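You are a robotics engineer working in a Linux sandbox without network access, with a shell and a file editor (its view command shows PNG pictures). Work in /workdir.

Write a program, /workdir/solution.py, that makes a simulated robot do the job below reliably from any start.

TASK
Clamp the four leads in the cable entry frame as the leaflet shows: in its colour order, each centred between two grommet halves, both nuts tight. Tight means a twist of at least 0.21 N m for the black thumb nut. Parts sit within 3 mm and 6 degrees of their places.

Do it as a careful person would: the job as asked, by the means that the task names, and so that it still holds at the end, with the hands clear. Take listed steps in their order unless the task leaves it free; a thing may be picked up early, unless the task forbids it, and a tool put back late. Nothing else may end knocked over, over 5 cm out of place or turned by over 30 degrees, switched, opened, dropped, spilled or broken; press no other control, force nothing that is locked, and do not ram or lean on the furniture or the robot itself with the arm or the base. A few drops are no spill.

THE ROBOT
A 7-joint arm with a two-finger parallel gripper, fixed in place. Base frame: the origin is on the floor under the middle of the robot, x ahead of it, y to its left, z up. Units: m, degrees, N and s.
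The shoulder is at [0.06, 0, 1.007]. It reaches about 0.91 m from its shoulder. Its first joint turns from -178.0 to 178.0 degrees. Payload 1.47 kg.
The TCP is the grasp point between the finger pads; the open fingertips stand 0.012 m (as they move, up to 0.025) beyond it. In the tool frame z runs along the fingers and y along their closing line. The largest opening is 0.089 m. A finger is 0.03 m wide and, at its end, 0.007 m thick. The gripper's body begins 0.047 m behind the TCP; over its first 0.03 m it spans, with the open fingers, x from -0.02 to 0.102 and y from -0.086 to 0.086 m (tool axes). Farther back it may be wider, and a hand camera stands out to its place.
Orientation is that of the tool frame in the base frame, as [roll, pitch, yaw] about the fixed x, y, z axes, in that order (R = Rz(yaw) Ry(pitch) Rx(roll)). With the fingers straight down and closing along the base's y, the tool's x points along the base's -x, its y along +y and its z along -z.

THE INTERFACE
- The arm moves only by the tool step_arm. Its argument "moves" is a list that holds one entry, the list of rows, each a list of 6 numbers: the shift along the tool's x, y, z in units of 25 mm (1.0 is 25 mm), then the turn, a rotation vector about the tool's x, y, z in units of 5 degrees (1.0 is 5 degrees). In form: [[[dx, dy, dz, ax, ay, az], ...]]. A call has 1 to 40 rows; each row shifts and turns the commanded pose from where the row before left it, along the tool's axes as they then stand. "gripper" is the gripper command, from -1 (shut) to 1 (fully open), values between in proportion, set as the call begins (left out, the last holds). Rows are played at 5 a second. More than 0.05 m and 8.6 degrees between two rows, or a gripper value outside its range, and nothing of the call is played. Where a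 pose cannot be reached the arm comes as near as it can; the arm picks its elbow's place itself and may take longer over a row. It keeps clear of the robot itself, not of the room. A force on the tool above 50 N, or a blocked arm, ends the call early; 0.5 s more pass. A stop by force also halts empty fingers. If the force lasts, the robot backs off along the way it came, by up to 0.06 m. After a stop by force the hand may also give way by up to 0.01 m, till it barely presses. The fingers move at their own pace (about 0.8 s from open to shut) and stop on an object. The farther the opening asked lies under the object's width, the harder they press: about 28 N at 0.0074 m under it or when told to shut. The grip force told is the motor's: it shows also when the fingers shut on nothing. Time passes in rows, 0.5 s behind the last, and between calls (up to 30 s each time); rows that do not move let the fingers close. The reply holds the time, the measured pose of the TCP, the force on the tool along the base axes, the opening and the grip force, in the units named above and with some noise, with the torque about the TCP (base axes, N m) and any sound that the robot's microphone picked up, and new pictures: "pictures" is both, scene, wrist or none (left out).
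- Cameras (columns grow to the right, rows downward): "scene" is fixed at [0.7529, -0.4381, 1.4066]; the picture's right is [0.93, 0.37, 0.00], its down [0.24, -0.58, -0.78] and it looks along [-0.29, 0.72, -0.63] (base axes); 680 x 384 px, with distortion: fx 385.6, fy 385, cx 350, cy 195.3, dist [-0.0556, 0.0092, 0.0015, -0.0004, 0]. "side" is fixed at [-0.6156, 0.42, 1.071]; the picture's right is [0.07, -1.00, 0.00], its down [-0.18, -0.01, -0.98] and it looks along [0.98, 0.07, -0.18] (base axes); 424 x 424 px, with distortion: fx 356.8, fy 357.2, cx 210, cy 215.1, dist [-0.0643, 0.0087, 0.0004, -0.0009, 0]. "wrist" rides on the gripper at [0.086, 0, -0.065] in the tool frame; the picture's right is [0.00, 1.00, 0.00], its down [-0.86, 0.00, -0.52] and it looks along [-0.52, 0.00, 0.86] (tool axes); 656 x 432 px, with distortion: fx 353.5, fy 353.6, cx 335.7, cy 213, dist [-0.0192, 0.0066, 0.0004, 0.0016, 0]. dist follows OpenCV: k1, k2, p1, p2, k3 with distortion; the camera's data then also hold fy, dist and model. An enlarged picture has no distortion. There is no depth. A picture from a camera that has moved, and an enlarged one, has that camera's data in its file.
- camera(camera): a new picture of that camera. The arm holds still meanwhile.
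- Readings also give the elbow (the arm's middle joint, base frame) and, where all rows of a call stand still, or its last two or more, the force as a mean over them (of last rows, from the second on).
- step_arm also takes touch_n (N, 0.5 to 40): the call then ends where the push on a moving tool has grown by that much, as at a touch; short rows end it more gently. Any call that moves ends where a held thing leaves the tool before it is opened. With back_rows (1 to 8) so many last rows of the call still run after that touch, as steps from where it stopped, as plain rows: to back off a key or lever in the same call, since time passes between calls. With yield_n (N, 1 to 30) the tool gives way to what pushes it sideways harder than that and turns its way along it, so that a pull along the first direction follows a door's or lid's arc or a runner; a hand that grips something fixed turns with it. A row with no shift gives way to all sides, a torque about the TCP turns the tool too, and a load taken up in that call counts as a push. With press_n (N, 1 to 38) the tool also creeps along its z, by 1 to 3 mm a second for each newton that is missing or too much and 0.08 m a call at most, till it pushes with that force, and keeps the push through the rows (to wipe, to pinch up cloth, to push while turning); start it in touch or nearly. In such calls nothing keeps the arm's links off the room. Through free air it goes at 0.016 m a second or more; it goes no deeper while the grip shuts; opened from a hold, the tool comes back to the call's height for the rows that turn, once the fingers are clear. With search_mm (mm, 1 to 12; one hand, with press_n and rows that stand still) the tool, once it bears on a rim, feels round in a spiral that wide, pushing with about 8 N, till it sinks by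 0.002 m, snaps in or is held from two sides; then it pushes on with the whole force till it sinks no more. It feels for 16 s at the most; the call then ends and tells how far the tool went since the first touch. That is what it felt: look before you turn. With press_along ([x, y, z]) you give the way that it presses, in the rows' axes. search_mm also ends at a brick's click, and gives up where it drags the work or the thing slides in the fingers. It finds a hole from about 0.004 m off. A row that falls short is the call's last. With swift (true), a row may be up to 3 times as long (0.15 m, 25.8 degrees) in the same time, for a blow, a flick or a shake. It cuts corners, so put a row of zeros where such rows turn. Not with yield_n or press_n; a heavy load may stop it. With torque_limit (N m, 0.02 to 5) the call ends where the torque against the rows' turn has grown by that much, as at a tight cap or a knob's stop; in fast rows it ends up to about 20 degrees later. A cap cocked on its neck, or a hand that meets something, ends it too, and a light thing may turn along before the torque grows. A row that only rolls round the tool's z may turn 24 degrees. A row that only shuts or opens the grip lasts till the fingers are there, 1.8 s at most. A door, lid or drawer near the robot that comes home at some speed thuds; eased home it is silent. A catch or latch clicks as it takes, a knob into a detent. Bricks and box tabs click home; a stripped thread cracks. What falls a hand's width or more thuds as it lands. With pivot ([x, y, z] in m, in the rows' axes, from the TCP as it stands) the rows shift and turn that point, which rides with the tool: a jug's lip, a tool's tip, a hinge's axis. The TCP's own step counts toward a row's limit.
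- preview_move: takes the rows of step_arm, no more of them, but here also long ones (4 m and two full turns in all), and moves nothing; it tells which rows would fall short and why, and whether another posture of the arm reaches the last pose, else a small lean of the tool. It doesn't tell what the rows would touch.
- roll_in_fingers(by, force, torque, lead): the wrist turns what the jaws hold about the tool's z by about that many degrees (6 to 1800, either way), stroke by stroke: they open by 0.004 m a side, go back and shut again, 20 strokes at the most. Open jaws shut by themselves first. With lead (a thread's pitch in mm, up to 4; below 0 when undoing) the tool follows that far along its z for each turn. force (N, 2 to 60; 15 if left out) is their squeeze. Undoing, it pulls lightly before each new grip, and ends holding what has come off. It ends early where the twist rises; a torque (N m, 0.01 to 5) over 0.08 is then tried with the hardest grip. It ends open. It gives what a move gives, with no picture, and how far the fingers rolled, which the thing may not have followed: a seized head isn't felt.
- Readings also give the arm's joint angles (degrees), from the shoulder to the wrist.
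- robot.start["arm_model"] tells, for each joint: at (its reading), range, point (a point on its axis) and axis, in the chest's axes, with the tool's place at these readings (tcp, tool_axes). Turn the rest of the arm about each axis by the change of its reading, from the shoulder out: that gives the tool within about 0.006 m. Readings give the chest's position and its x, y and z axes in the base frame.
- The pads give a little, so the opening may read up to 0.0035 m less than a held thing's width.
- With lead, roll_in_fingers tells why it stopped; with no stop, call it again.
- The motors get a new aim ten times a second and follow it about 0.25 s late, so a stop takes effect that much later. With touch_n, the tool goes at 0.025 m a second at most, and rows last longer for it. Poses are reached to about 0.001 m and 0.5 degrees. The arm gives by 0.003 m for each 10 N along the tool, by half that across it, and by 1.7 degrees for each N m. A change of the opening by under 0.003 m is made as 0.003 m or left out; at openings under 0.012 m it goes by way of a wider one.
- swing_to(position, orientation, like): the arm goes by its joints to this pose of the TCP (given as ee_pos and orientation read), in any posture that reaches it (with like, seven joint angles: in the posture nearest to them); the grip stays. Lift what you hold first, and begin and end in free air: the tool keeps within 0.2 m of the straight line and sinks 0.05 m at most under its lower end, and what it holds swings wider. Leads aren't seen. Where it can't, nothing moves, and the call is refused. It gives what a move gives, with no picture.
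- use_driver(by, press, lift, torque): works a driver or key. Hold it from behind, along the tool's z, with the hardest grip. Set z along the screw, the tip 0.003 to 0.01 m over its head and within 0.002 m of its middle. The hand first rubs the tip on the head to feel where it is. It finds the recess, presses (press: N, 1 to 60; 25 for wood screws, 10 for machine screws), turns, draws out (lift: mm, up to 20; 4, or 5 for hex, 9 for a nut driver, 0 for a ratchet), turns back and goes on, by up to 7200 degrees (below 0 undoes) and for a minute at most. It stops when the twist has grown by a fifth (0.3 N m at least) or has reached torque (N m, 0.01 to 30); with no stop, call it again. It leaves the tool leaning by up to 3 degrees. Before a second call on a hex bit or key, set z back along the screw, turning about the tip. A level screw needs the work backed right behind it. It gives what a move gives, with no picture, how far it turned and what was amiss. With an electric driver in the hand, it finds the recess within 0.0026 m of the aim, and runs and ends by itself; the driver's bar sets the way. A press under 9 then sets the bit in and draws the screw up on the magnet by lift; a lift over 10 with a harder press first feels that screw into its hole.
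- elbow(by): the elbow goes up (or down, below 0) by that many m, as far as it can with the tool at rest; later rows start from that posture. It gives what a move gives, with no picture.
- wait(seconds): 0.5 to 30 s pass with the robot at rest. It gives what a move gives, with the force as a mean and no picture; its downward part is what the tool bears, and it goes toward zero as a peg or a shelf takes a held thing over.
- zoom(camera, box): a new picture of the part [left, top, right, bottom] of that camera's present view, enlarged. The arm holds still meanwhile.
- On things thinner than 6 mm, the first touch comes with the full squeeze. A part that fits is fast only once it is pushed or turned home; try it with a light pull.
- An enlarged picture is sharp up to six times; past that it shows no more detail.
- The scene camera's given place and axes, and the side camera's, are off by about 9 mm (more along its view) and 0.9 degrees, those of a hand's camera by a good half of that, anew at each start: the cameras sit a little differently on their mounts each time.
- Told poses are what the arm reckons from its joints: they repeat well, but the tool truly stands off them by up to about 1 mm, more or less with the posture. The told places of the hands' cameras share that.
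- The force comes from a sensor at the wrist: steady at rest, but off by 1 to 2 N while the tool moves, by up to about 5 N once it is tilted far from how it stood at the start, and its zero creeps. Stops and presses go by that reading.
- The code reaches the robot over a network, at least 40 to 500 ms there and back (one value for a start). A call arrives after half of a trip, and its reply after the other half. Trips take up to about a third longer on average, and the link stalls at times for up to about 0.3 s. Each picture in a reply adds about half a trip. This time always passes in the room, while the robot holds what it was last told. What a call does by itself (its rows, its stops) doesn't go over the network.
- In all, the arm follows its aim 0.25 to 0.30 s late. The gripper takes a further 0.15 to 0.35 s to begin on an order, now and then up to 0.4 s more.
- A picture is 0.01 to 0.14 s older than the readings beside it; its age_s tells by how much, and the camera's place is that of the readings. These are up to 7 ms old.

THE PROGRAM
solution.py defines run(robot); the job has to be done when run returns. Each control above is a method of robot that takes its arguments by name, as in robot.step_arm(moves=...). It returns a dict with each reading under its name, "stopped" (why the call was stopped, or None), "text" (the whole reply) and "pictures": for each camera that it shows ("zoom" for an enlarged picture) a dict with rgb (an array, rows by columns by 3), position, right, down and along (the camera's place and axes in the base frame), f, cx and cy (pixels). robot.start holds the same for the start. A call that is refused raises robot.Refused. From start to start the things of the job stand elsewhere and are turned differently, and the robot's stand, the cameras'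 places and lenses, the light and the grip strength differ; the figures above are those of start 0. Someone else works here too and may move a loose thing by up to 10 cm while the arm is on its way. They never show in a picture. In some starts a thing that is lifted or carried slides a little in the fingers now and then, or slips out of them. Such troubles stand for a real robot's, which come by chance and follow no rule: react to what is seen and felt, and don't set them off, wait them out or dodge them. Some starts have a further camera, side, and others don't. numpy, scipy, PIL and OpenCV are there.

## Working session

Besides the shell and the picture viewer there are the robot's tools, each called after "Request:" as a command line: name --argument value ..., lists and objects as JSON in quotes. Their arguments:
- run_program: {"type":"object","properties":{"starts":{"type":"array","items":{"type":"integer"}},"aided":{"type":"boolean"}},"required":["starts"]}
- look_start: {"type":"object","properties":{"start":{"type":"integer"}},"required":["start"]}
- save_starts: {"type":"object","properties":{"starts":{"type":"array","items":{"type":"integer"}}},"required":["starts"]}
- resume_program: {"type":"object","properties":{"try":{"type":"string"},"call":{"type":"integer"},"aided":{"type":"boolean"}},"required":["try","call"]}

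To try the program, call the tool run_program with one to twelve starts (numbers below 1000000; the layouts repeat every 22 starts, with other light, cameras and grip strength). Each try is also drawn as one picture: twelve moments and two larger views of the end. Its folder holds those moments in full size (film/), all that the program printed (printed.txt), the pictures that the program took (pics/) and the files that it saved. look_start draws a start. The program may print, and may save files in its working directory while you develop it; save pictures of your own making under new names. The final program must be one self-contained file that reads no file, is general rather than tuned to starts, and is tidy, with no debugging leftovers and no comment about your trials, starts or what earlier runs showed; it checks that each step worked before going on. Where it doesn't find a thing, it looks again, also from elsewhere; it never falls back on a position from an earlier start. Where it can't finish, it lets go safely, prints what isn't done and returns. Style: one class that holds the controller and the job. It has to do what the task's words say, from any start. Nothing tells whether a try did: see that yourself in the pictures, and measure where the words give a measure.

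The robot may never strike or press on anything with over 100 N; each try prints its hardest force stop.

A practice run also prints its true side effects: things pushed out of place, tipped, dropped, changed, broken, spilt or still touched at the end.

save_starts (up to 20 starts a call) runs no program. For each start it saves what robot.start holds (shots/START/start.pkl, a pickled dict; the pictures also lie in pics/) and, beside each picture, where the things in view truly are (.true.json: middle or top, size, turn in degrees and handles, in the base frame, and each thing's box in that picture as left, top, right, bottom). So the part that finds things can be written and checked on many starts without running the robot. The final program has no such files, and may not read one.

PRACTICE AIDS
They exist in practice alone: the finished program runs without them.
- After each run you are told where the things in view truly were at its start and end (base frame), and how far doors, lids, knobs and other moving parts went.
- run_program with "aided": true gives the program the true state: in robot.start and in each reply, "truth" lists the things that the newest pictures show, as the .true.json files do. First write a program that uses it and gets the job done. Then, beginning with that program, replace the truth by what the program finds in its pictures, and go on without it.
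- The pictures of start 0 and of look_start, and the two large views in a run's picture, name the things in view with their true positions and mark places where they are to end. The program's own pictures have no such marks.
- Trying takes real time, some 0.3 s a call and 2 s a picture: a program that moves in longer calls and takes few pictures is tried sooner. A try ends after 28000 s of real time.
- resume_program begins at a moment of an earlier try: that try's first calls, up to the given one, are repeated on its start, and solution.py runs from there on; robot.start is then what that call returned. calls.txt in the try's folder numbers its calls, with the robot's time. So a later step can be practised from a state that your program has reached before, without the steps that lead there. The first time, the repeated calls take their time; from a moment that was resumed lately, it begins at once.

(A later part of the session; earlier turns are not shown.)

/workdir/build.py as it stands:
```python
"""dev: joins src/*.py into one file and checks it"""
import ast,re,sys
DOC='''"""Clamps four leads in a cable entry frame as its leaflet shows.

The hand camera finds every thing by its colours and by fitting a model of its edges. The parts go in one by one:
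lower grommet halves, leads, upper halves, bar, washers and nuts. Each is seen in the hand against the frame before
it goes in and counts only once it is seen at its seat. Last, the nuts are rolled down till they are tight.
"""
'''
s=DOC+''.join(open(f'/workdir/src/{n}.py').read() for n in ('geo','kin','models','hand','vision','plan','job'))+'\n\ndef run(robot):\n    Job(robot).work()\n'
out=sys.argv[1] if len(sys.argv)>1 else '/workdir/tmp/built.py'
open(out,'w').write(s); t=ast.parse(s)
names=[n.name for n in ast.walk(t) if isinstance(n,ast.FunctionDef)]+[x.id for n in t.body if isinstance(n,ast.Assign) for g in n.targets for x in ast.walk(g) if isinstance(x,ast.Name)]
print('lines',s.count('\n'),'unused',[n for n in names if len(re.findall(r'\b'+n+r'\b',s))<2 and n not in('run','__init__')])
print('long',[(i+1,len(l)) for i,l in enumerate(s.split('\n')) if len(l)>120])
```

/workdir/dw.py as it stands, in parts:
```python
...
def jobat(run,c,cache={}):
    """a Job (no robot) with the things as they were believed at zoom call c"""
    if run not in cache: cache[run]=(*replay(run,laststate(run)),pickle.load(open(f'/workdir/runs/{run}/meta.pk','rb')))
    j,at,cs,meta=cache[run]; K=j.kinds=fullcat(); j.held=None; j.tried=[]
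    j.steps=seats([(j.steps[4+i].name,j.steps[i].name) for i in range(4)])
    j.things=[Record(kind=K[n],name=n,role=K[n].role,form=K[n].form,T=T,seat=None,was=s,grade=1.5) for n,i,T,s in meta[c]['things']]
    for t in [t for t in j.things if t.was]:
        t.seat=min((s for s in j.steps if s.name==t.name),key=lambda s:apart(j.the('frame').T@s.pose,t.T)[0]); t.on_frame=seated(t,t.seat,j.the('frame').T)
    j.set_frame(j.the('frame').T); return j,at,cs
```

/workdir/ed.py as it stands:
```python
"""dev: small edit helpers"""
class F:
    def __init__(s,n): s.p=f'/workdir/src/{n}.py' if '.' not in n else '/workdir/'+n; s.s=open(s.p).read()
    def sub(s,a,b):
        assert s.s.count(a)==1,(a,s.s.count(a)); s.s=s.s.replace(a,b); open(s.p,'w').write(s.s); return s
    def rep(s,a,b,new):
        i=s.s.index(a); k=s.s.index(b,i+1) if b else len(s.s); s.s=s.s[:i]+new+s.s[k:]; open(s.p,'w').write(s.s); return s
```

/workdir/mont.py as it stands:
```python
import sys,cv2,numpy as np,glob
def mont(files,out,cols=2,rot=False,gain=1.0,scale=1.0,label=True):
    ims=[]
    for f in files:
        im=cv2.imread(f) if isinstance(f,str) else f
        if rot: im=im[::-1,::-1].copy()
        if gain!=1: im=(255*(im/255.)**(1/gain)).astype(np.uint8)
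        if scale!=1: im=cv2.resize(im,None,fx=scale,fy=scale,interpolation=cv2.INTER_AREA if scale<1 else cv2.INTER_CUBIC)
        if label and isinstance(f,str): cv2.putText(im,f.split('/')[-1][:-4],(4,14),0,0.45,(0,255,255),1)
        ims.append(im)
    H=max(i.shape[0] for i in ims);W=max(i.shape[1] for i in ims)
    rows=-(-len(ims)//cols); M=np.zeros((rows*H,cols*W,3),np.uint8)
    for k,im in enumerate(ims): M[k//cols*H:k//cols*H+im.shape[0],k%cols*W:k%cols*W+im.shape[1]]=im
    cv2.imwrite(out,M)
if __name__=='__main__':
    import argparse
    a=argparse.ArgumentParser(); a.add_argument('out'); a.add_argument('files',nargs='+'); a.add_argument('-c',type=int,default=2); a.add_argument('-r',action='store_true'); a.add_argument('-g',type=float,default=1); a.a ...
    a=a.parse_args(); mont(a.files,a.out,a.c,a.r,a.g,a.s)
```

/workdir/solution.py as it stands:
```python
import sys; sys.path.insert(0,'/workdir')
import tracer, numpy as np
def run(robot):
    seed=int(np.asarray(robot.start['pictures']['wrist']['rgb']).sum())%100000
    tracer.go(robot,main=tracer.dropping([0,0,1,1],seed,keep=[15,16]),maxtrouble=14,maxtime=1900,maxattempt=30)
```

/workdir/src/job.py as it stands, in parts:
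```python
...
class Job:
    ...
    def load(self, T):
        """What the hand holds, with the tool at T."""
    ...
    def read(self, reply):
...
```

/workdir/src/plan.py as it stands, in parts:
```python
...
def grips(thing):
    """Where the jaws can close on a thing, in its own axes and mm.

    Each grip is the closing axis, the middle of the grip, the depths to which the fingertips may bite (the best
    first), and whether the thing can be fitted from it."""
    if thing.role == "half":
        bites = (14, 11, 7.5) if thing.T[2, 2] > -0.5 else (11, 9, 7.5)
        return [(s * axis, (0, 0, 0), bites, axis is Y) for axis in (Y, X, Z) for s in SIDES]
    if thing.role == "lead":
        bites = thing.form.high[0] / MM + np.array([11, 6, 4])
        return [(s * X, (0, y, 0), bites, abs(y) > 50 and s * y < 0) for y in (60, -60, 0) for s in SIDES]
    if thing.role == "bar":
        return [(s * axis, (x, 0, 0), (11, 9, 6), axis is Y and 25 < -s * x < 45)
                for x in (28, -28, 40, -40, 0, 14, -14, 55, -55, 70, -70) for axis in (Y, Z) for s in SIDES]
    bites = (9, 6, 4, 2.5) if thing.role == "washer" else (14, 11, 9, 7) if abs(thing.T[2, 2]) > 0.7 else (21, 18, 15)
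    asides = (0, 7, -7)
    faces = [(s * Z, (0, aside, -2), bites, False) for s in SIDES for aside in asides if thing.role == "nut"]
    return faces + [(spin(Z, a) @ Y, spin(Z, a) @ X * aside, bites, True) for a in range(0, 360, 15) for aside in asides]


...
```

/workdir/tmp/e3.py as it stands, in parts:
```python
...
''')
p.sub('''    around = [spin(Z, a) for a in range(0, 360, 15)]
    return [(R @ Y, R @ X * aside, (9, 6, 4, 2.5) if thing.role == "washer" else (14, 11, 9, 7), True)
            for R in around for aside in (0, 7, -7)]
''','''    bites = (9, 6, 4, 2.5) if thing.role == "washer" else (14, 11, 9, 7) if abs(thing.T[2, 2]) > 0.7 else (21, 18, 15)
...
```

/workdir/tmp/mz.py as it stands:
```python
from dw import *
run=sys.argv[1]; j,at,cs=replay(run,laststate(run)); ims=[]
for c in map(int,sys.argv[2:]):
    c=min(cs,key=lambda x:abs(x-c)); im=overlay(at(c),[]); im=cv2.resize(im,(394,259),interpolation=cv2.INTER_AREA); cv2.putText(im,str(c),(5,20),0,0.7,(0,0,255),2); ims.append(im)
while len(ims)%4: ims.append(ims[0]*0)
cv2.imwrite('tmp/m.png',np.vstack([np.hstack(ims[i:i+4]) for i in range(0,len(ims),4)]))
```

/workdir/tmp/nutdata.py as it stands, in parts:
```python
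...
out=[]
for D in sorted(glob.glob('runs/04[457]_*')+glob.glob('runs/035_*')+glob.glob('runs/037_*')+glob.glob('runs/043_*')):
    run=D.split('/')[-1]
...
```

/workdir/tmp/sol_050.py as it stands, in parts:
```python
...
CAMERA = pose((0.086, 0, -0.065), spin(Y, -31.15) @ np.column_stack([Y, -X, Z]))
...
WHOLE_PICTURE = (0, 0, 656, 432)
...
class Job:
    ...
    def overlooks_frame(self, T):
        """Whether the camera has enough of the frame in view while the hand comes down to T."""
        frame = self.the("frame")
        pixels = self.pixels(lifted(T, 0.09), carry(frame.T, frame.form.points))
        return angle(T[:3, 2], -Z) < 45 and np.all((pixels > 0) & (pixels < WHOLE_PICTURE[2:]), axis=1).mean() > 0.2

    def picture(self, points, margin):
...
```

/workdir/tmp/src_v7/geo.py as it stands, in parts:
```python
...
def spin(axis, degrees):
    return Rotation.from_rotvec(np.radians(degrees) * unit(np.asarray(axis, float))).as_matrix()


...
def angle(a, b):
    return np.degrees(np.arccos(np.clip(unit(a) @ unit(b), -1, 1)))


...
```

Request:
run_program --starts '[200,212,201,202,204,206,210,214]'

```text
start 200: the program ran to its end; ended at 889 s after 463 calls; force stops 0; side effects: none; picture: runs/052_start200/film.png
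truly, at the start (base frame, m): 
truly, at the end (base frame, m): 
Done.
fitted 2 tight 3 calls 463 t 888.4 real 1074 cpu 233 troubles 5

start 212: the program ran to its end; ended at 1220 s after 598 calls; force stops 0; side effects: none; picture: runs/052_start212/film.png
truly, at the start (base frame, m): 
truly, at the end (base frame, m): 
Done.
fitted 2 tight 3 calls 596 t 1220.0 real 1733 cpu 603 troubles 5

start 201: the program ran to its end; ended at 700 s after 420 calls; force stops 0; side effects: none; picture: runs/052_start201/film.png
truly, at the start (base frame, m): 
truly, at the end (base frame, m): 
Done.
fitted 2 tight 3 calls 420 t 699.8 real 894 cpu 187 troubles 5

start 202: the program ran to its end; ended at 558 s after 334 calls; force stops 0; side effects: none; picture: runs/052_start202/film.png
truly, at the start (base frame, m): 
truly, at the end (base frame, m): 
Done.
fitted 2 tight 3 calls 334 t 558.3 real 678 cpu 133 troubles 4

start 204: the program ran to its end; ended at 1205 s after 751 calls; force stops 0; side effects: none; picture: runs/052_start204/film.png
truly, at the start (base frame, m): cable entry frame middle [0.327, 0.493, 0.782], turned 68.0 degrees; orange sample lead middle [0.131, 0.605, 0.765], turned -45.0 degrees; blue grommet half middle [0.236, 0.324, 0.749], turned 174.0 degrees; blue grommet half middle [0.588, 0.11, 0.749], turned -57.0 degrees; yellow sample lead middle [0.166, 0.569, 0.763], turned -45.0 degrees; black grommet half middle [0.42, 0.144, 0.749], turned -24.0 degrees; black grommet half middle [0.484, 0.021, 0.749], turned -77.0 degrees; green sample lead middle [0.058, 0.779, 0.751], turned -40.0 degrees; blue grommet half middle [0.68, 0.029, 0.749], turned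 -176.0 degrees; blue grommet half middle [0.441, 0.338, 0.749], turned -67.0 degrees; white sample lead middle [0.095, 0.64, 0.763], turned -45.0 degrees; black grommet half middle [0.569, -0.055, 0.749], turned 100.0 degrees; black grommet half middle [0.307, 0.221, 0.749], turned -71.0 degrees; clamp bar middle [0.537, 0.358, 0.756], turned -46.0 degrees; brass washer middle [0.507, 0.281, 0.756], turned -137.0 degrees; brass washer middle [0.548, 0.263, 0.747], turned -141.0 degrees
truly, at the end (base frame, m): cable entry frame middle [0.327, 0.493, 0.782], turned 68.0 degrees; orange sample lead middle [0.131, 0.605, 0.765], turned -45.0 degrees; blue grommet half middle [0.236, 0.324, 0.749], turned 174.0 degrees; blue grommet half middle [0.588, 0.11, 0.749], turned -57.0 degrees; yellow sample lead middle [0.166, 0.569, 0.763], turned -45.0 degrees; black grommet half middle [0.42, 0.144, 0.749], turned -24.0 degrees; black grommet half middle [0.484, 0.021, 0.749], turned -77.0 degrees; green sample lead middle [0.058, 0.779, 0.751], turned -40.0 degrees; blue grommet half middle [0.68, 0.029, 0.749], turned -176.0 degrees; blue grommet half middle [0.442, 0.336, 0.749], turned -64.0 degrees; white sample lead middle [0.095, 0.64, 0.763], turned -45.0 degrees; black grommet half middle [0.569, -0.055, 0.749], turned 100.0 degrees; black grommet half middle [0.307, 0.221, 0.749], turned -71.0 degrees; clamp bar middle [0.537, 0.358, 0.756], turned -46.0 degrees; brass washer middle [0.507, 0.281, 0.756], turned -137.0 degrees; brass washer middle [0.548, 0.263, 0.747], turned -141.0 degrees
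Done.
fitted 2 tight 3 calls 742 t 1205.1 real 1573 cpu 391 troubles 7

start 206: the program ran to its end; ended at 1074 s after 644 calls; force stops 0; side effects: none; picture: runs/052_start206/film.png
truly, at the start (base frame, m): 
truly, at the end (base frame, m): 
ABORT
fitted 1 tight 0 calls 643 t 1073.8 real 1273 cpu 348 troubles 14

start 210: the program ran to its end; ended at 674 s after 375 calls; force stops 0; side effects: none; picture: runs/052_start210/film.png
truly, at the start (base frame, m): 
truly, at the end (base frame, m): 
Done.
fitted 2 tight 3 calls 375 t 673.4 real 801 cpu 142 troubles 4

start 214: the program ran to its end; ended at 619 s after 387 calls; force stops 0; side effects: none; picture: runs/052_start214/film.png
truly, at the start (base frame, m): 
truly, at the end (base frame, m): 
Done.
fitted 2 tight 3 calls 386 t 619.3 real 853 cpu 176 troubles 4
```

```bash
cd /workdir; ./lg 052_start206 120 | grep -v SEAT | head -50; echo; for d in runs/052_*; do echo $d; grep -E "TROUBLE" $d/log.txt | grep -v slipped | sed -E 's/ t[0-9]+ !TROUBLE//' | cut -c1-70 | tr '\n' ';'; echo; done | grep -v start206 | cut -c1-330
```

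```text
== 052_start206
c61 bench 0.7402 facing -4 missing [] weak []
c83 DROP nut f -0.05 at [-68. 318.  50.]
c95 found ['nut r59 a-39 z15.3 t1 g1.55'] missing []
c118 DROP nut f 0.70 at [-112.   95.  120.]
c128 found [] missing ['nut']
c134 found [] missing ['nut']
c140 found [] missing ['nut']
c140 survey 2
c167 found ['nut r27 a-31 z12.9 t91 g1.51'] missing []
c226 REFUSED swing_to it found no way there; nothing moved {'position': [0.6373950205787562, 0.1998192153723906, 0.87465
c250 DROP nut f 0.35 at [-106. -132.  151.]
c260 found ['nut r49 a-8 z111.5 t80 g1.24'] missing []
c260 survey 3
c293 found [] missing []
c305 draw_out
c305 drag
c306 TROUBLE travel no free way to the place
c321 refit 2 nut r66 a6 z38.6 t26 g1.18 d -10.56 1.78 18.54 6.80 -19.44 6.60
c321 draw_out
c321 drag
c321 TROUBLE drag no way to take the nut
c337 refit failed 2 nut r66 a6 z38.6 t26 g0.48 d 0.00 0.00 0.00 0.00 0.00 0.00
c343 found [] missing ['nut']
c343 TROUBLE inspect the nut is not where it was
c352 found [] missing ['nut']
c358 found [] missing ['nut']
c358 survey 6
c385 found [] missing ['nut']
c391 survey 0
c418 found [] missing ['nut']
c424 found [] missing ['nut']
c424 survey 1
c457 found [] missing []
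c463 draw_out
c463 drag
c464 TROUBLE travel no free way to the place
c467 survey 7
c500 found [] missing []
c513 draw_out
c513 drag
c514 TROUBLE travel no free way to the place
c530 draw_out
c530 drag
c531 TROUBLE travel no free way to the place
c546 draw_out
c546 drag
c547 TROUBLE travel no free way to the place
c562 refit 2 nut r66 a7 z29.3 t69 g1.19 d -7.00 6.45 17.16 64.27 -24.87 -0.93
c562 draw_out

runs/052_start200
c237 inspect the nut is not where it was;
runs/052_start201
c333 inspect the nut is not where it was;
runs/052_start202

runs/052_start204
c420 see_load the nut has shifted in the hand;c527 insert the nut does not go in;c634 insert the nut does not go in;
c306 travel no free way to the place;c321 drag no way to take the nut;c343 inspect the nut is not where it was;c464 travel no free way to the place;c514 travel no free way to the place;c531 travel no free way to the place;c547 travel no free way to the place;c562 drag no way to take the nut;c610 drag no way to take the nut;c626 
runs/052_start210

runs/052_start212
c141 see_frame the frame is not where it was;
runs/052_start214
```

```bash
cd /workdir && ./py tmp/mz.py 052_start206 257 260 275 284 302 305 318 321; cp tmp/m.png tmp/m1.png; ./py tmp/mz.py 052_start204 420 515 522 622; ./py -c "
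import cv2,numpy as np
cv2.imwrite('tmp/m.png',np.vstack([cv2.imread('tmp/m1.png'),cv2.imread('tmp/m.png')]))"; sed -n '/^c250 /,/^c306/p' runs/052_start206/log.txt | cut -c1-130; ./lg 052_start204 120 | sed -n '/^c3[6-9][0-9]/,/^c650/p' | head -24
```

```text
c250 t393 !DROP nut f 0.35 at [-106. -132.  151.]
c251 t395 !SOUND ['heard: thud']
c251 t395 !TROUBLE step the nut has slipped out of the fingers
c251 t395 !recover 3
c254 t399 !look_around 3
c260 t404 !found ['nut r49 a-8 z111.5 t80 g1.24'] missing []
c260 t404 !survey 3
c293 t448 find_frame d -0.17 -0.07 -0.39 0.10 -0.01 -0.07
c293 t448 !found [] missing []
c293 t448 review 3
c299 t468 find_frame d 0.30 0.17 0.12 0.02 0.03 0.05
c305 t475 refit 2 nut r67 a6 z20.1 t18 g1.50 d -0.55 1.96 7.17 -13.06 2.90 -1.67
c305 t475 plan nut 5.2s None
c305 t475 !lay_ready
c305 t475 !draw_out
c305 t475 !drag
c306 t491 !TROUBLE travel no free way to the place
c370 DROP nut f 0.14 at [-112. -101.  123.]
c380 found ['nut r44 a39 z12.2 t89 g1.40'] missing []
c392 plan nut 0.9s lean 48/42 extra 12 cost 115 pinch 0 at [ 3.6 -0.  -6. ]
c402 REFUSED swing_to it found no way there; nothing moved {'position': [0.34605766293684526, 0.5998027770148332, 0.8837
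c406 load nut -1.88 0.16 1.23 0.01 -0.47 0.11 s0.69 w0.09 gap 29.2
c409 load nut -0.30 0.08 0.26 0.02 0.05 0.04 s0.64 w0.08 gap 29.2
c420 TROUBLE see_load the nut has shifted in the hand
c422 REFUSED swing_to it found no way there; nothing moved {'position': [0.19226579630215648, 0.41297583668447185, 1.001
c429 put_away
c429 REFUSED swing_to it found no way there; nothing moved {'position': [0.3520039588396797, 0.31138513818613506, 0.8881
c442 refit 2 nut r44 a48 z12.6 t90 g1.19 d -6.33 2.81 -1.69 -0.00 0.00 0.73
c442 plan nut 0.7s lean 48/42 extra 12 cost 110 pinch 0 at [ 3.6 -0.  -6. ]
c452 REFUSED swing_to it found no way there; nothing moved {'position': [0.34632894682952886, 0.5994365219136278, 0.8838
c452 REFUSED swing_to it found no way there; nothing moved {'position': [0.49294820624095564, 0.4984463473757256, 0.8497
c457 load nut -1.54 0.08 1.56 -0.06 -0.16 0.15 s0.72 w0.09 gap 28.8
c460 load nut 0.09 0.04 -0.10 -0.09 -0.03 0.20 s0.71 w0.09 gap 28.8
c473 load nut -0.26 0.07 0.26 0.18 0.10 -0.01 s0.71 w0.09 gap 28.8
c497 load nut 0.06 -0.03 -0.12 0.08 -0.08 0.04 s0.71 w0.09 gap 28.8
c511 load nut 0.00 -0.04 -0.04 0.03 -0.07 0.09 s0.71 w0.09 gap 28.8
c527 TROUBLE insert the nut does not go in
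c535 put_away
c547 plan nut 0.7s lean 48/42 extra 12 cost 110 pinch 0 at [ 3.6 -0.  -6. ]
c557 REFUSED swing_to it found no way there; nothing moved {'position': [0.3461706892218156, 0.5994930486609412, 0.88379
c557 REFUSED swing_to it found no way there; nothing moved {'position': [0.5069511625554559, 0.4903592959313317, 0.85354
```

View /workdir/tmp/m.png

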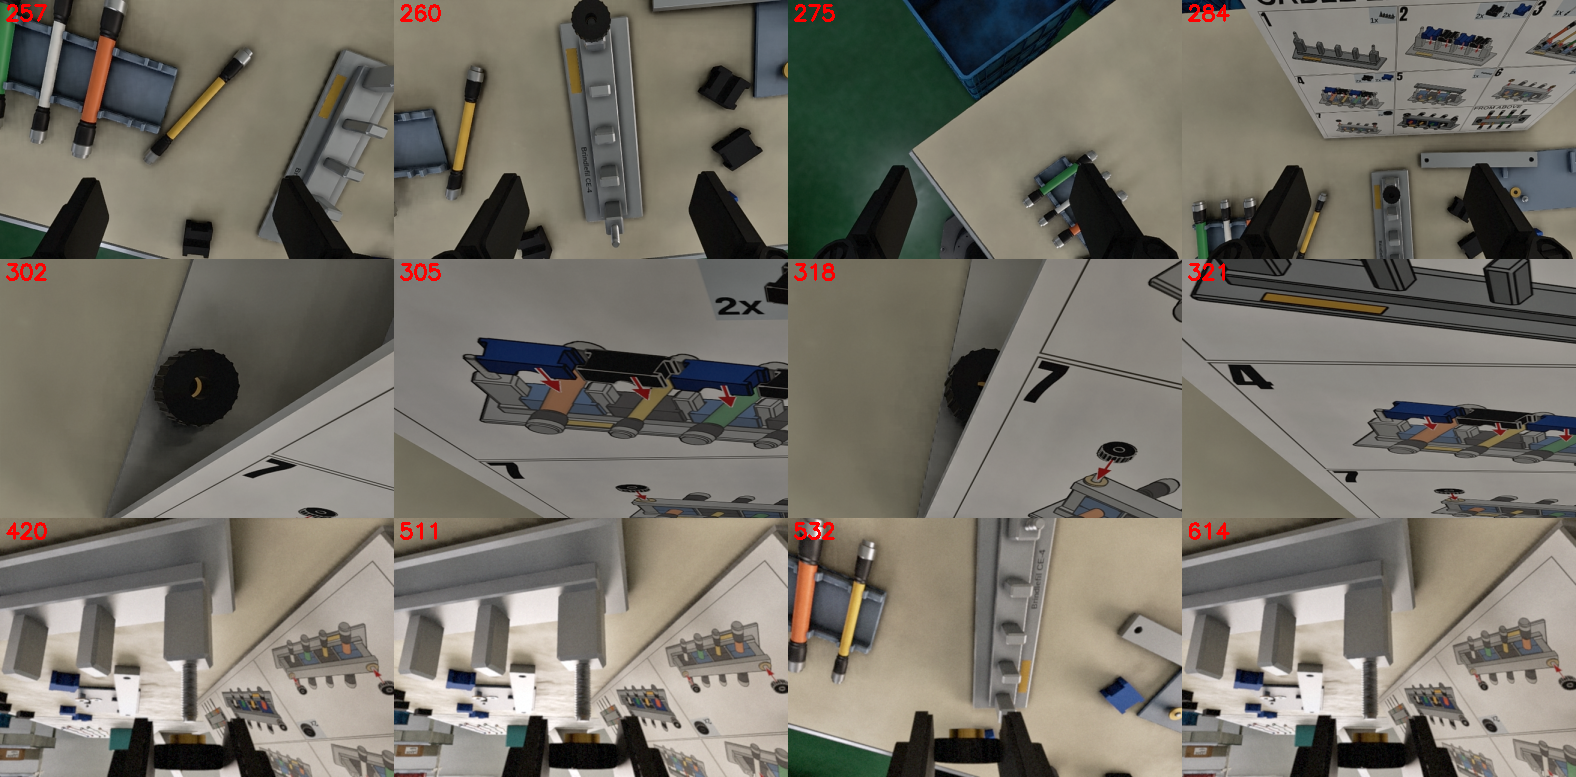

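```bash
cd /workdir && cat > tmp/steep.py <<'E'
from dw import *
import collections
rows=[]
for D in sorted(glob.glob('runs/04[457]_*')+glob.glob('runs/05[12]_*')):
    if not os.path.exists(D+'/meta.pk'): continue
    meta=pickle.load(open(D+'/meta.pk','rb')); L=open(D+'/log.txt').read().split('\n'); cur=None
    for l in L:
        w=l.replace('!','').split()
        if len(w)>3 and w[2]=='load' and int(w[0][1:]) in meta:
            cur=(w[3],angle((meta[int(w[0][1:])]['tool']@CAMERA)[:3,2],-Z))
        elif cur and len(w)>2 and w[2] in('release','TROUBLE'):
            rows.append((int(cur[1]//8*8),w[2]=='release',cur[0])); cur=None
for a in sorted({r[0] for r in rows}): print(a,'ok',sum(r[1] for r in rows if r[0]==a),'bad',sum(not r[1] for r in rows if r[0]==a),dict(collections.Counter(r[2] for r in rows if r[0]==a)))
E
./py tmp/steep.py
```

```text
0 ok 19 bad 0 {'washer': 11, 'nut': 8}
8 ok 10 bad 0 {'half': 5, 'nut': 5}
16 ok 12 bad 0 {'nut': 3, 'lead': 1, 'washer': 3, 'half': 3, 'bar': 2}
24 ok 645 bad 2 {'half': 333, 'lead': 167, 'bar': 23, 'washer': 65, 'nut': 59}
32 ok 33 bad 1 {'nut': 11, 'bar': 13, 'lead': 2, 'half': 6, 'washer': 2}
40 ok 2 bad 0 {'lead': 1, 'bar': 1}
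48 ok 4 bad 1 {'lead': 1, 'washer': 1, 'bar': 2, 'nut': 1}
56 ok 4 bad 2 {'lead': 1, 'nut': 4, 'bar': 1}
72 ok 2 bad 3 {'half': 1, 'nut': 4}
```

```bash
cd /workdir && cat > tmp/e7.py <<'E'
from ed import *
j=F('job')
j.sub('''        """Whether the camera has enough of the frame in view while the hand comes down to T."""''','''        """Whether the camera looks down on enough of the frame while the hand comes down to T."""''')
j.sub('''        return angle(T[:3, 2], -Z) < 45 and np.all((pixels > 0) & (pixels < WHOLE_PICTURE[2:]), axis=1).mean() > 0.2
''','''        return (angle(T[:3, 2], -Z) < 45 and angle((T @ CAMERA)[:3, 2], -Z) < 65
                and np.all((pixels > 0) & (pixels < WHOLE_PICTURE[2:]), axis=1).mean() > 0.2)
''')
E
./py tmp/e7.py; python3 build.py solution.py; awk 'length>120{print FILENAME": "FNR}' solution.py; python3 -m pyflakes solution.py 2>&1 | head -5; python3 -c "import ast;ast.parse(open('solution.py').read())"; wc -l solution.py; cp solution.py tmp/sol_053.py; rm -rf tmp/src_v8; cp -r src tmp/src_v8; diff tmp/sol_050.py solution.py | grep -c '^[<>]'; head -22 solution.py; tail -8 solution.py; grep -n "open(\|import " solution.py
```

```text
lines 2101 unused []
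long [(990, 121)]
solution.py: 990
python3.13: No module named pyflakes
2101 solution.py
93
"""Clamps four leads in a cable entry frame as its leaflet shows.

The hand camera finds every thing by its colours and by fitting a model of its edges. The parts go in one by one:
lower grommet halves, leads, upper halves, bar, washers and nuts. Each is seen in the hand against the frame before
it goes in and counts only once it is seen at its seat. Last, the nuts are rolled down till they are tight.
"""
import contextlib
import functools
import itertools
from types import SimpleNamespace as Record

import cv2
import numpy as np
from scipy.spatial import ConvexHull
from scipy.spatial.transform import Rotation

MM = 0.001
X, Y, Z = np.eye(3)
GRAIN = 4.0             # the least contrast that counts as an edge


# ---------------------------------------------------------------- poses
        undone += [f"the {t.name} is off centre" for t in self.fitted("lead") if off_centre(t) > 3 * MM]
        undone += ["the nuts are not tight"] * (self.tightened < TIGHTENINGS)
        undone += [f"gave up: {trouble or 'too many tries'}"] * (not self.done)
        print("Not done: " + "; ".join(undone) if undone else "Done.")


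def run(robot):
    Job(robot).work()
7:import contextlib
8:import functools
9:import itertools
10:from types import SimpleNamespace as Record
12:import cv2
13:import numpy as np
14:from scipy.spatial import ConvexHull
15:from scipy.spatial.transform import Rotation
```

```bash
cd /workdir && cat > tmp/e8.py <<'E'
from ed import *
p=F('plan')
p.sub('''    return faces + [(spin(Z, a) @ Y, spin(Z, a) @ X * aside, bites, True) for a in range(0, 360, 15) for aside in asides]
''','''    around = [spin(Z, a) for a in range(0, 360, 15)]
    return faces + [(R @ Y, R @ X * aside, bites, True) for R in around for aside in asides]
''')
E
./py tmp/e8.py; python3 build.py solution.py; cp solution.py tmp/sol_053.py; rm -rf tmp/src_v8; cp -r src tmp/src_v8; python3 -c "import solution"
```

```text
lines 2102 unused []
long []
```

Request:
run_program --starts '[179,220,221,222,224,225,227,228,230,232,235,238]'

```text
start 179: the program ran to its end; ended at 1745 s after 938 calls; force stops 0; side effects: none; picture: runs/053_start179/film.png
truly, at the start (base frame, m): 
truly, at the end (base frame, m): cable entry frame middle [0.477, -0.064, 0.782], turned 85.0 degrees; orange sample lead middle [0.471, -0.136, 0.777], turned -95.0 degrees; blue grommet half middle [0.471, -0.136, 0.769], turned -95.0 degrees; blue grommet half middle [0.479, -0.04, 0.787], turned -95.0 degrees; yellow sample lead middle [0.474, -0.089, 0.777], turned 85.0 degrees; black grommet half middle [0.475, -0.089, 0.769], turned -95.0 degrees; black grommet half middle [0.483, 0.008, 0.787], turned 86.0 degrees; green sample lead middle [0.478, -0.041, 0.777], turned -94.0 degrees; blue grommet half middle [0.479, -0.041, 0.769], turned 86.0 degrees; blue grommet half middle [0.471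, -0.136, 0.787], turned -95.0 degrees; white sample lead middle [0.482, 0.008, 0.777], turned -95.0 degrees; black grommet half middle [0.482, 0.008, 0.769], turned 85.0 degrees; black grommet half middle [0.475, -0.088, 0.787], turned -95.0 degrees; clamp bar middle [0.478, -0.064, 0.802], turned -94.0 degrees; brass washer middle [0.469, -0.165, 0.81], turned 10.0 degrees; brass washer middle [0.485, 0.037, 0.81], turned -16.0 degrees
Done.

start 220: the program ran to its end; ended at 2024 s after 1146 calls; force stops 0; side effects: none; picture: runs/053_start220/film.png
truly, at the start (base frame, m): 
truly, at the end (base frame, m): cable entry frame middle [0.486, 0.47, 0.782], turned 76.0 degrees; orange sample lead middle [0.469, 0.401, 0.777], turned -104.0 degrees; blue grommet half middle [0.491, 0.494, 0.769], turned -104.0 degrees; blue grommet half middle [0.491, 0.494, 0.787], turned 76.0 degrees; yellow sample lead middle [0.48, 0.447, 0.777], turned -104.0 degrees; black grommet half middle [0.48, 0.447, 0.769], turned -104.0 degrees; black grommet half middle [0.502, 0.541, 0.787], turned 76.0 degrees; green sample lead middle [0.492, 0.494, 0.777], turned -104.0 degrees; blue grommet half middle [0.469, 0.401, 0.769], turned -104.0 degrees; blue grommet half middle [0.469, 0.401, 0.787], turned 76.0 degrees; white sample lead middle [0.503, 0.54, 0.777], turned -104.0 degrees; black grommet half middle [0.503, 0.54, 0.769], turned -104.0 degrees; black grommet half middle [0.48, 0.447, 0.787], turned 77.0 degrees; clamp bar middle [0.486, 0.471, 0.802], turned 76.0 degrees; brass washer middle [0.462, 0.373, 0.81], turned 92.0 degrees; brass washer middle [0.509, 0.569, 0.81], turned 46.0 degrees
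Done.

start 221: the program ran to its end; ended at 2089 s after 1016 calls; force stops 0; side effects: none; picture: runs/053_start221/film.png
truly, at the start (base frame, m): 
truly, at the end (base frame, m): cable entry frame middle [0.486, 0.33, 0.782], turned -93.0 degrees; orange sample lead middle [0.49, 0.402, 0.777], turned -94.0 degrees; blue grommet half middle [0.49, 0.402, 0.769], turned 86.0 degrees; blue grommet half middle [0.485, 0.306, 0.787], turned 87.0 degrees; yellow sample lead middle [0.488, 0.354, 0.777], turned -93.0 degrees; black grommet half middle [0.488, 0.354, 0.769], turned -93.0 degrees; black grommet half middle [0.482, 0.258, 0.787], turned 86.0 degrees; green sample lead middle [0.485, 0.306, 0.777], turned -94.0 degrees; blue grommet half middle [0.485, 0.306, 0.769], turned -94.0 degrees; blue grommet half middle [0.491, 0.402, 0.787], turned 87.0 degrees; white sample lead middle [0.482, 0.258, 0.777], turned -94.0 degrees; black grommet half middle [0.483, 0.258, 0.769], turned -94.0 degrees; black grommet half middle [0.488, 0.354, 0.787], turned 86.0 degrees; clamp bar middle [0.487, 0.33, 0.802], turned 87.0 degrees; brass washer middle [0.493, 0.431, 0.81], turned 41.0 degrees; brass washer middle [0.481, 0.229, 0.81], turned 99.0 degrees
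Done.

start 222: the program ran to its end; ended at 2191 s after 1007 calls; force stops 0; side effects: none; picture: runs/053_start222/film.png
truly, at the start (base frame, m): 
truly, at the end (base frame, m): cable entry frame middle [0.493, 0.3, 0.782], turned 68.0 degrees; orange sample lead middle [0.465, 0.233, 0.777], turned -112.0 degrees; blue grommet half middle [0.465, 0.233, 0.769], turned -112.0 degrees; blue grommet half middle [0.502, 0.322, 0.787], turned 68.0 degrees; yellow sample lead middle [0.483, 0.278, 0.777], turned -113.0 degrees; black grommet half middle [0.484, 0.278, 0.769], turned 67.0 degrees; black grommet half middle [0.52, 0.366, 0.787], turned 68.0 degrees; green sample lead middle [0.501, 0.322, 0.777], turned -112.0 degrees; blue grommet half middle [0.501, 0.322, 0.769], turned -112.0 degrees; blue grommet half middle [0.465, 0.233, 0.787], turned 68.0 degrees; white sample lead middle [0.519, 0.367, 0.777], turned -112.0 degrees; black grommet half middle [0.52, 0.366, 0.769], turned -112.0 degrees; black grommet half middle [0.484, 0.278, 0.787], turned 68.0 degrees; clamp bar middle [0.493, 0.3, 0.802], turned -113.0 degrees; brass washer middle [0.454, 0.207, 0.81], turned 167.0 degrees; black thumb nut middle [0.454, 0.206, 0.818], turned 42.0 degrees
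Done.

start 224: the program ran to its end; ended at 1562 s after 863 calls; force stops 0; side effects: none; picture: runs/053_start224/film.png
truly, at the start (base frame, m): 
truly, at the end (base frame, m): cable entry frame middle [0.47, 0.471, 0.782], turned 58.0 degrees; orange sample lead middle [0.431, 0.411, 0.777], turned -122.0 degrees; blue grommet half middle [0.483, 0.491, 0.769], turned -122.0 degrees; blue grommet half middle [0.483, 0.492, 0.787], turned 57.0 degrees; yellow sample lead middle [0.457, 0.452, 0.777], turned -122.0 degrees; black grommet half middle [0.458, 0.451, 0.769], turned -122.0 degrees; black grommet half middle [0.509, 0.532, 0.787], turned 58.0 degrees; green sample lead middle [0.482, 0.492, 0.777], turned -122.0 degrees; blue grommet half middle [0.432, 0.41, 0.769], turned -122.0 degrees; blue grommet half middle [0.432, 0.41, 0.787], turned 58.0 degrees; white sample lead middle [0.508, 0.532, 0.777], turned -122.0 degrees; black grommet half middle [0.509, 0.532, 0.769], turned -122.0 degrees; black grommet half middle [0.458, 0.451, 0.787], turned 58.0 degrees; clamp bar middle [0.47, 0.471, 0.802], turned 58.0 degrees; brass washer middle [0.416, 0.386, 0.81], turned 33.0 degrees; brass washer middle [0.524, 0.557, 0.81], turned 25.0 degrees
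Done.

start 225: the program ran to its end; ended at 1560 s after 754 calls; force stops 0; side effects: none; picture: runs/053_start225/film.png
truly, at the start (base frame, m): 
truly, at the end (base frame, m): cable entry frame middle [0.372, 0.445, 0.782], turned -52.0 degrees; orange sample lead middle [0.327, 0.501, 0.777], turned -52.0 degrees; blue grommet half middle [0.327, 0.502, 0.769], turned -52.0 degrees; blue grommet half middle [0.387, 0.426, 0.787], turned 128.0 degrees; yellow sample lead middle [0.357, 0.464, 0.777], turned -52.0 degrees; black grommet half middle [0.357, 0.464, 0.769], turned 128.0 degrees; black grommet half middle [0.417, 0.389, 0.787], turned 128.0 degrees; green sample lead middle [0.387, 0.426, 0.777], turned -52.0 degrees; blue grommet half middle [0.387, 0.426, 0.769], turned 128.0 degrees; blue grommet half middle [0.327, 0.502, 0.787], turned 129.0 degrees; white sample lead middle [0.416, 0.388, 0.777], turned -52.0 degrees; black grommet half middle [0.417, 0.388, 0.769], turned 128.0 degrees; black grommet half middle [0.357, 0.464, 0.787], turned 128.0 degrees; clamp bar middle [0.373, 0.445, 0.802], turned 128.0 degrees; brass washer middle [0.31, 0.525, 0.81], turned 114.0 degrees; brass washer middle [0.435, 0.366, 0.81], turned -14.0 degrees
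Done.

start 227: the program ran to its end; ended at 2027 s after 1017 calls; force stops 0; side effects: none; picture: runs/053_start227/film.png
truly, at the start (base frame, m): 
truly, at the end (base frame, m): cable entry frame middle [0.467, 0.047, 0.782], turned 20.0 degrees; orange sample lead middle [0.399, 0.023, 0.777], turned -160.0 degrees; blue grommet half middle [0.399, 0.022, 0.769], turned 20.0 degrees; blue grommet half middle [0.49, 0.055, 0.787], turned 20.0 degrees; yellow sample lead middle [0.445, 0.039, 0.777], turned -160.0 degrees; black grommet half middle [0.445, 0.038, 0.769], turned 20.0 degrees; black grommet half middle [0.535, 0.072, 0.787], turned -160.0 degrees; green sample lead middle [0.489, 0.056, 0.777], turned -160.0 degrees; blue grommet half middle [0.489, 0.055, 0.769], turned -160.0 degrees; blue grommet half middle [0.4, 0.023, 0.787], turned 20.0 degrees; white sample lead middle [0.535, 0.071, 0.777], turned -160.0 degrees; black grommet half middle [0.535, 0.071, 0.769], turned -160.0 degrees; black grommet half middle [0.445, 0.039, 0.787], turned 20.0 degrees; clamp bar middle [0.467, 0.047, 0.802], turned 20.0 degrees; brass washer middle [0.373, 0.013, 0.81], turned -1.0 degrees; brass washer middle [0.562, 0.081, 0.81], turned 174.0 degrees
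Done.

start 228: the program ran to its end; ended at 1599 s after 912 calls; force stops 0; side effects: none; picture: runs/053_start228/film.png
truly, at the start (base frame, m): 
truly, at the end (base frame, m): cable entry frame middle [0.461, -0.043, 0.782], turned 179.0 degrees; orange sample lead middle [0.533, -0.043, 0.777], turned 179.0 degrees; blue grommet half middle [0.533, -0.044, 0.769], turned 179.0 degrees; blue grommet half middle [0.436, -0.043, 0.787], turned -1.0 degrees; yellow sample lead middle [0.485, -0.043, 0.777], turned -1.0 degrees; black grommet half middle [0.389, -0.043, 0.769], turned 179.0 degrees; black grommet half middle [0.389, -0.042, 0.787], turned -1.0 degrees; green sample lead middle [0.437, -0.043, 0.777], turned 180.0 degrees; blue grommet half middle [0.437, -0.043, 0.769], turned 0.0 degrees; blue grommet half middle [0.533, -0.044, 0.787], turned -1.0 degrees; white sample lead middle [0.389, -0.042, 0.777], turned 179.0 degrees; black grommet half middle [0.485, -0.044, 0.769], turned -1.0 degrees; black grommet half middle [0.484, -0.044, 0.787], turned -1.0 degrees; clamp bar middle [0.461, -0.044, 0.802], turned 180.0 degrees; black thumb nut middle [0.562, -0.045, 0.818], turned 29.0 degrees; black thumb nut middle [0.36, -0.042, 0.818], turned -112.0 degrees
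Done.

start 230: the program ran to its end; ended at 1934 s after 999 calls; force stops 0; side effects: none; picture: runs/053_start230/film.png
truly, at the start (base frame, m): 
truly, at the end (base frame, m): cable entry frame middle [0.346, 0.401, 0.782], turned -128.0 degrees; orange sample lead middle [0.391, 0.458, 0.777], turned 52.0 degrees; blue grommet half middle [0.39, 0.458, 0.769], turned -128.0 degrees; blue grommet half middle [0.331, 0.383, 0.787], turned 52.0 degrees; yellow sample lead middle [0.361, 0.42, 0.777], turned -128.0 degrees; black grommet half middle [0.361, 0.421, 0.769], turned 52.0 degrees; black grommet half middle [0.301, 0.345, 0.787], turned 52.0 degrees; green sample lead middle [0.33, 0.383, 0.777], turned -128.0 degrees; blue grommet half middle [0.331, 0.383, 0.769], turned -128.0 degrees; blue grommet half middle [0.39, 0.458, 0.787], turned 52.0 degrees; white sample lead middle [0.302, 0.345, 0.777], turned 52.0 degrees; black grommet half middle [0.301, 0.345, 0.769], turned -128.0 degrees; black grommet half middle [0.36, 0.42, 0.787], turned 52.0 degrees; clamp bar middle [0.346, 0.402, 0.802], turned 52.0 degrees; brass washer middle [0.407, 0.481, 0.81], turned 26.0 degrees; brass washer middle [0.284, 0.322, 0.81], turned 52.0 degrees
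Done.

start 232: the program ran to its end; ended at 1367 s after 723 calls; force stops 0; side effects: none; picture: runs/053_start232/film.png
truly, at the start (base frame, m): 
truly, at the end (base frame, m): cable entry frame middle [0.303, 0.436, 0.782], turned -42.0 degrees; orange sample lead middle [0.249, 0.484, 0.777], turned -42.0 degrees; blue grommet half middle [0.321, 0.421, 0.769], turned 138.0 degrees; blue grommet half middle [0.321, 0.421, 0.787], turned 138.0 degrees; yellow sample lead middle [0.285, 0.452, 0.777], turned -42.0 degrees; black grommet half middle [0.285, 0.452, 0.769], turned 138.0 degrees; black grommet half middle [0.357, 0.388, 0.787], turned 138.0 degrees; green sample lead middle [0.321, 0.421, 0.777], turned 138.0 degrees; blue grommet half middle [0.249, 0.484, 0.769], turned 138.0 degrees; blue grommet half middle [0.25, 0.484, 0.787], turned 138.0 degrees; white sample lead middle [0.357, 0.388, 0.777], turned -42.0 degrees; black grommet half middle [0.357, 0.388, 0.769], turned 138.0 degrees; black grommet half middle [0.285, 0.452, 0.787], turned 138.0 degrees; clamp bar middle [0.303, 0.436, 0.802], turned -42.0 degrees; brass washer middle [0.378, 0.369, 0.81], turned 80.0 degrees; brass washer middle [0.228, 0.503, 0.81], turned 125.0 degrees
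Done.

start 235: the program ran to its end; ended at 1709 s after 797 calls; force stops 0; side effects: none; picture: runs/053_start235/film.png
truly, at the start (base frame, m): 
truly, at the end (base frame, m): cable entry frame middle [0.466, 0.336, 0.782], turned -83.0 degrees; orange sample lead middle [0.457, 0.408, 0.777], turned -83.0 degrees; blue grommet half middle [0.457, 0.408, 0.769], turned -83.0 degrees; blue grommet half middle [0.469, 0.312, 0.787], turned 97.0 degrees; yellow sample lead middle [0.463, 0.36, 0.777], turned -83.0 degrees; black grommet half middle [0.463, 0.36, 0.769], turned -83.0 degrees; black grommet half middle [0.475, 0.264, 0.787], turned 97.0 degrees; green sample lead middle [0.469, 0.312, 0.777], turned -83.0 degrees; blue grommet half middle [0.469, 0.312, 0.769], turned 97.0 degrees; blue grommet half middle [0.457, 0.408, 0.787], turned 98.0 degrees; white sample lead middle [0.474, 0.264, 0.777], turned -83.0 degrees; black grommet half middle [0.475, 0.265, 0.769], turned -83.0 degrees; black grommet half middle [0.463, 0.36, 0.787], turned 97.0 degrees; clamp bar middle [0.467, 0.336, 0.802], turned 97.0 degrees; black thumb nut middle [0.454, 0.436, 0.818], turned -57.0 degrees; black thumb nut middle [0.479, 0.236, 0.818], turned 146.0 degrees
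Done.

start 238: the program ran to its end; ended at 1710 s after 882 calls; force stops 0; side effects: none; picture: runs/053_start238/film.png
truly, at the start (base frame, m): cable entry frame middle [0.53, -0.02, 0.782], turned -2.0 degrees; orange sample lead middle [0.546, 0.185, 0.761], turned 90.0 degrees; blue grommet half middle [0.309, -0.03, 0.749], turned 177.0 degrees; blue grommet half middle [0.392, -0.463, 0.749], turned -125.0 degrees; yellow sample lead middle [0.475, 0.096, 0.748], turned -80.0 degrees; black grommet half middle [0.39, -0.163, 0.749], turned 30.0 degrees; black grommet half middle [0.324, -0.469, 0.749], turned -115.0 degrees; green sample lead middle [0.492, 0.344, 0.75], turned -73.0 degrees; blue grommet half middle [0.341, -0.286, 0.749], turned -171.0 degrees; blue grommet half middle [0.415, -0.326, 0.749], turned -76.0 degrees; white sample lead middle [0.474, 0.262, 0.763], turned 96.0 degrees; black grommet half middle [0.517, -0.256, 0.749], turned 5.0 degrees; black grommet half middle [0.509, -0.172, 0.749], turned -104.0 degrees; clamp bar middle [0.616, -0.26, 0.749], turned -87.0 degrees; brass washer middle [0.507, -0.31, 0.756], turned 180.0 degrees; brass washer middle [0.552, -0.386, 0.747], turned -157.0 degrees
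truly, at the end (base frame, m): cable entry frame middle [0.53, -0.02, 0.782], turned -2.0 degrees; orange sample lead middle [0.458, -0.016, 0.777], turned 178.0 degrees; blue grommet half middle [0.458, -0.017, 0.769], turned 178.0 degrees; blue grommet half middle [0.554, -0.02, 0.787], turned -2.0 degrees; yellow sample lead middle [0.506, -0.018, 0.777], turned 177.0 degrees; black grommet half middle [0.506, -0.018, 0.769], turned -3.0 degrees; black grommet half middle [0.602, -0.022, 0.787], turned -2.0 degrees; green sample lead middle [0.554, -0.02, 0.777], turned -2.0 degrees; blue grommet half middle [0.554, -0.02, 0.769], turned 178.0 degrees; blue grommet half middle [0.458, -0.017, 0.787], turned -2.0 degrees; white sample lead middle [0.602, -0.023, 0.777], turned 178.0 degrees; black grommet half middle [0.602, -0.022, 0.769], turned -2.0 degrees; black grommet half middle [0.506, -0.019, 0.787], turned -2.0 degrees; clamp bar middle [0.531, -0.02, 0.802], turned 178.0 degrees; brass washer middle [0.43, -0.016, 0.81], turned -2.0 degrees; brass washer middle [0.631, -0.023, 0.81], turned 170.0 degrees
Done.
```

```bash
cd /workdir && cmp solution.py tmp/sol_053.py && echo same && ls -d runs/053_* && ls runs/053_start220 runs/053_start220/film && for d in runs/053_*; do echo "$d: $(wc -l < $d/calls.txt) calls; $(cat $d/printed.txt | tr '\n' '|' | cut -c1-300)"; done; head -20 runs/053_start220/calls.txt; cat tmp/m179.py
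```

```text
same
runs/053_start179
runs/053_start220
runs/053_start221
runs/053_start222
runs/053_start224
runs/053_start225
runs/053_start227
runs/053_start228
runs/053_start230
runs/053_start232
runs/053_start235
runs/053_start238
runs/053_start220:
calls.txt
film
film.png
pics
printed.txt
solution.py

runs/053_start220/film:
00_0s.png
01_45s.png
02_108s.png
03_171s.png
04_263s.png
05_414s.png
06_670s.png
07_827s.png
08_1019s.png
09_1275s.png
10_1569s.png
11_2024s.png
runs/053_start179: 938 calls; Done.|
runs/053_start220: 1146 calls; Done.|
runs/053_start221: 1016 calls; Done.|
runs/053_start222: 1007 calls; Done.|
runs/053_start224: 862 calls; Done.|
runs/053_start225: 754 calls; Done.|
runs/053_start227: 1017 calls; Done.|
runs/053_start228: 912 calls; Done.|
runs/053_start230: 999 calls; Done.|
runs/053_start232: 723 calls; Done.|
runs/053_start235: 797 calls; Done.|
runs/053_start238: 882 calls; Done.|
1 1.0 s step_arm
2 3.8 s swing_to
3 4.7 s step_arm
4 4.8 s zoom
5 5.6 s step_arm
6 5.7 s zoom
7 6.6 s step_arm
8 6.7 s zoom
9 8.7 s swing_to
10 10.4 s step_arm
11 10.5 s zoom
12 11.4 s step_arm
13 11.6 s zoom
14 12.5 s step_arm
15 12.6 s zoom
16 14.7 s swing_to
17 16.3 s step_arm
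18 16.4 s zoom
19 17.3 s step_arm
20 17.4 s zoom
from dw import *
D='runs/050_start179/'
cs=[int(l.split()[0]) for l in open(D+'calls.txt') if l.strip().endswith('zoom')]
fs=sorted(glob.glob(D+'pics/*zoom.png'),key=lambda f:int(f.split('/')[-1].split('_')[0]))
print(len(cs),len(fs))
a,b=int(sys.argv[1]),int(sys.argv[2])
ims=[]
for c,f in zip(cs,fs):
    if a<=c<=b:
        im=cv2.imread(f); im=(255*(im/255.)**(1/1.4)).astype(np.uint8); im=cv2.resize(im,(394,259),interpolation=cv2.INTER_AREA)
        cv2.putText(im,str(c),(5,20),0,0.7,(0,0,255),2); ims.append(im)
while len(ims)%4: ims.append(ims[0]*0)
cv2.imwrite('tmp/m.png',np.vstack([np.hstack(ims[i:i+4]) for i in range(0,len(ims),4)]))
```

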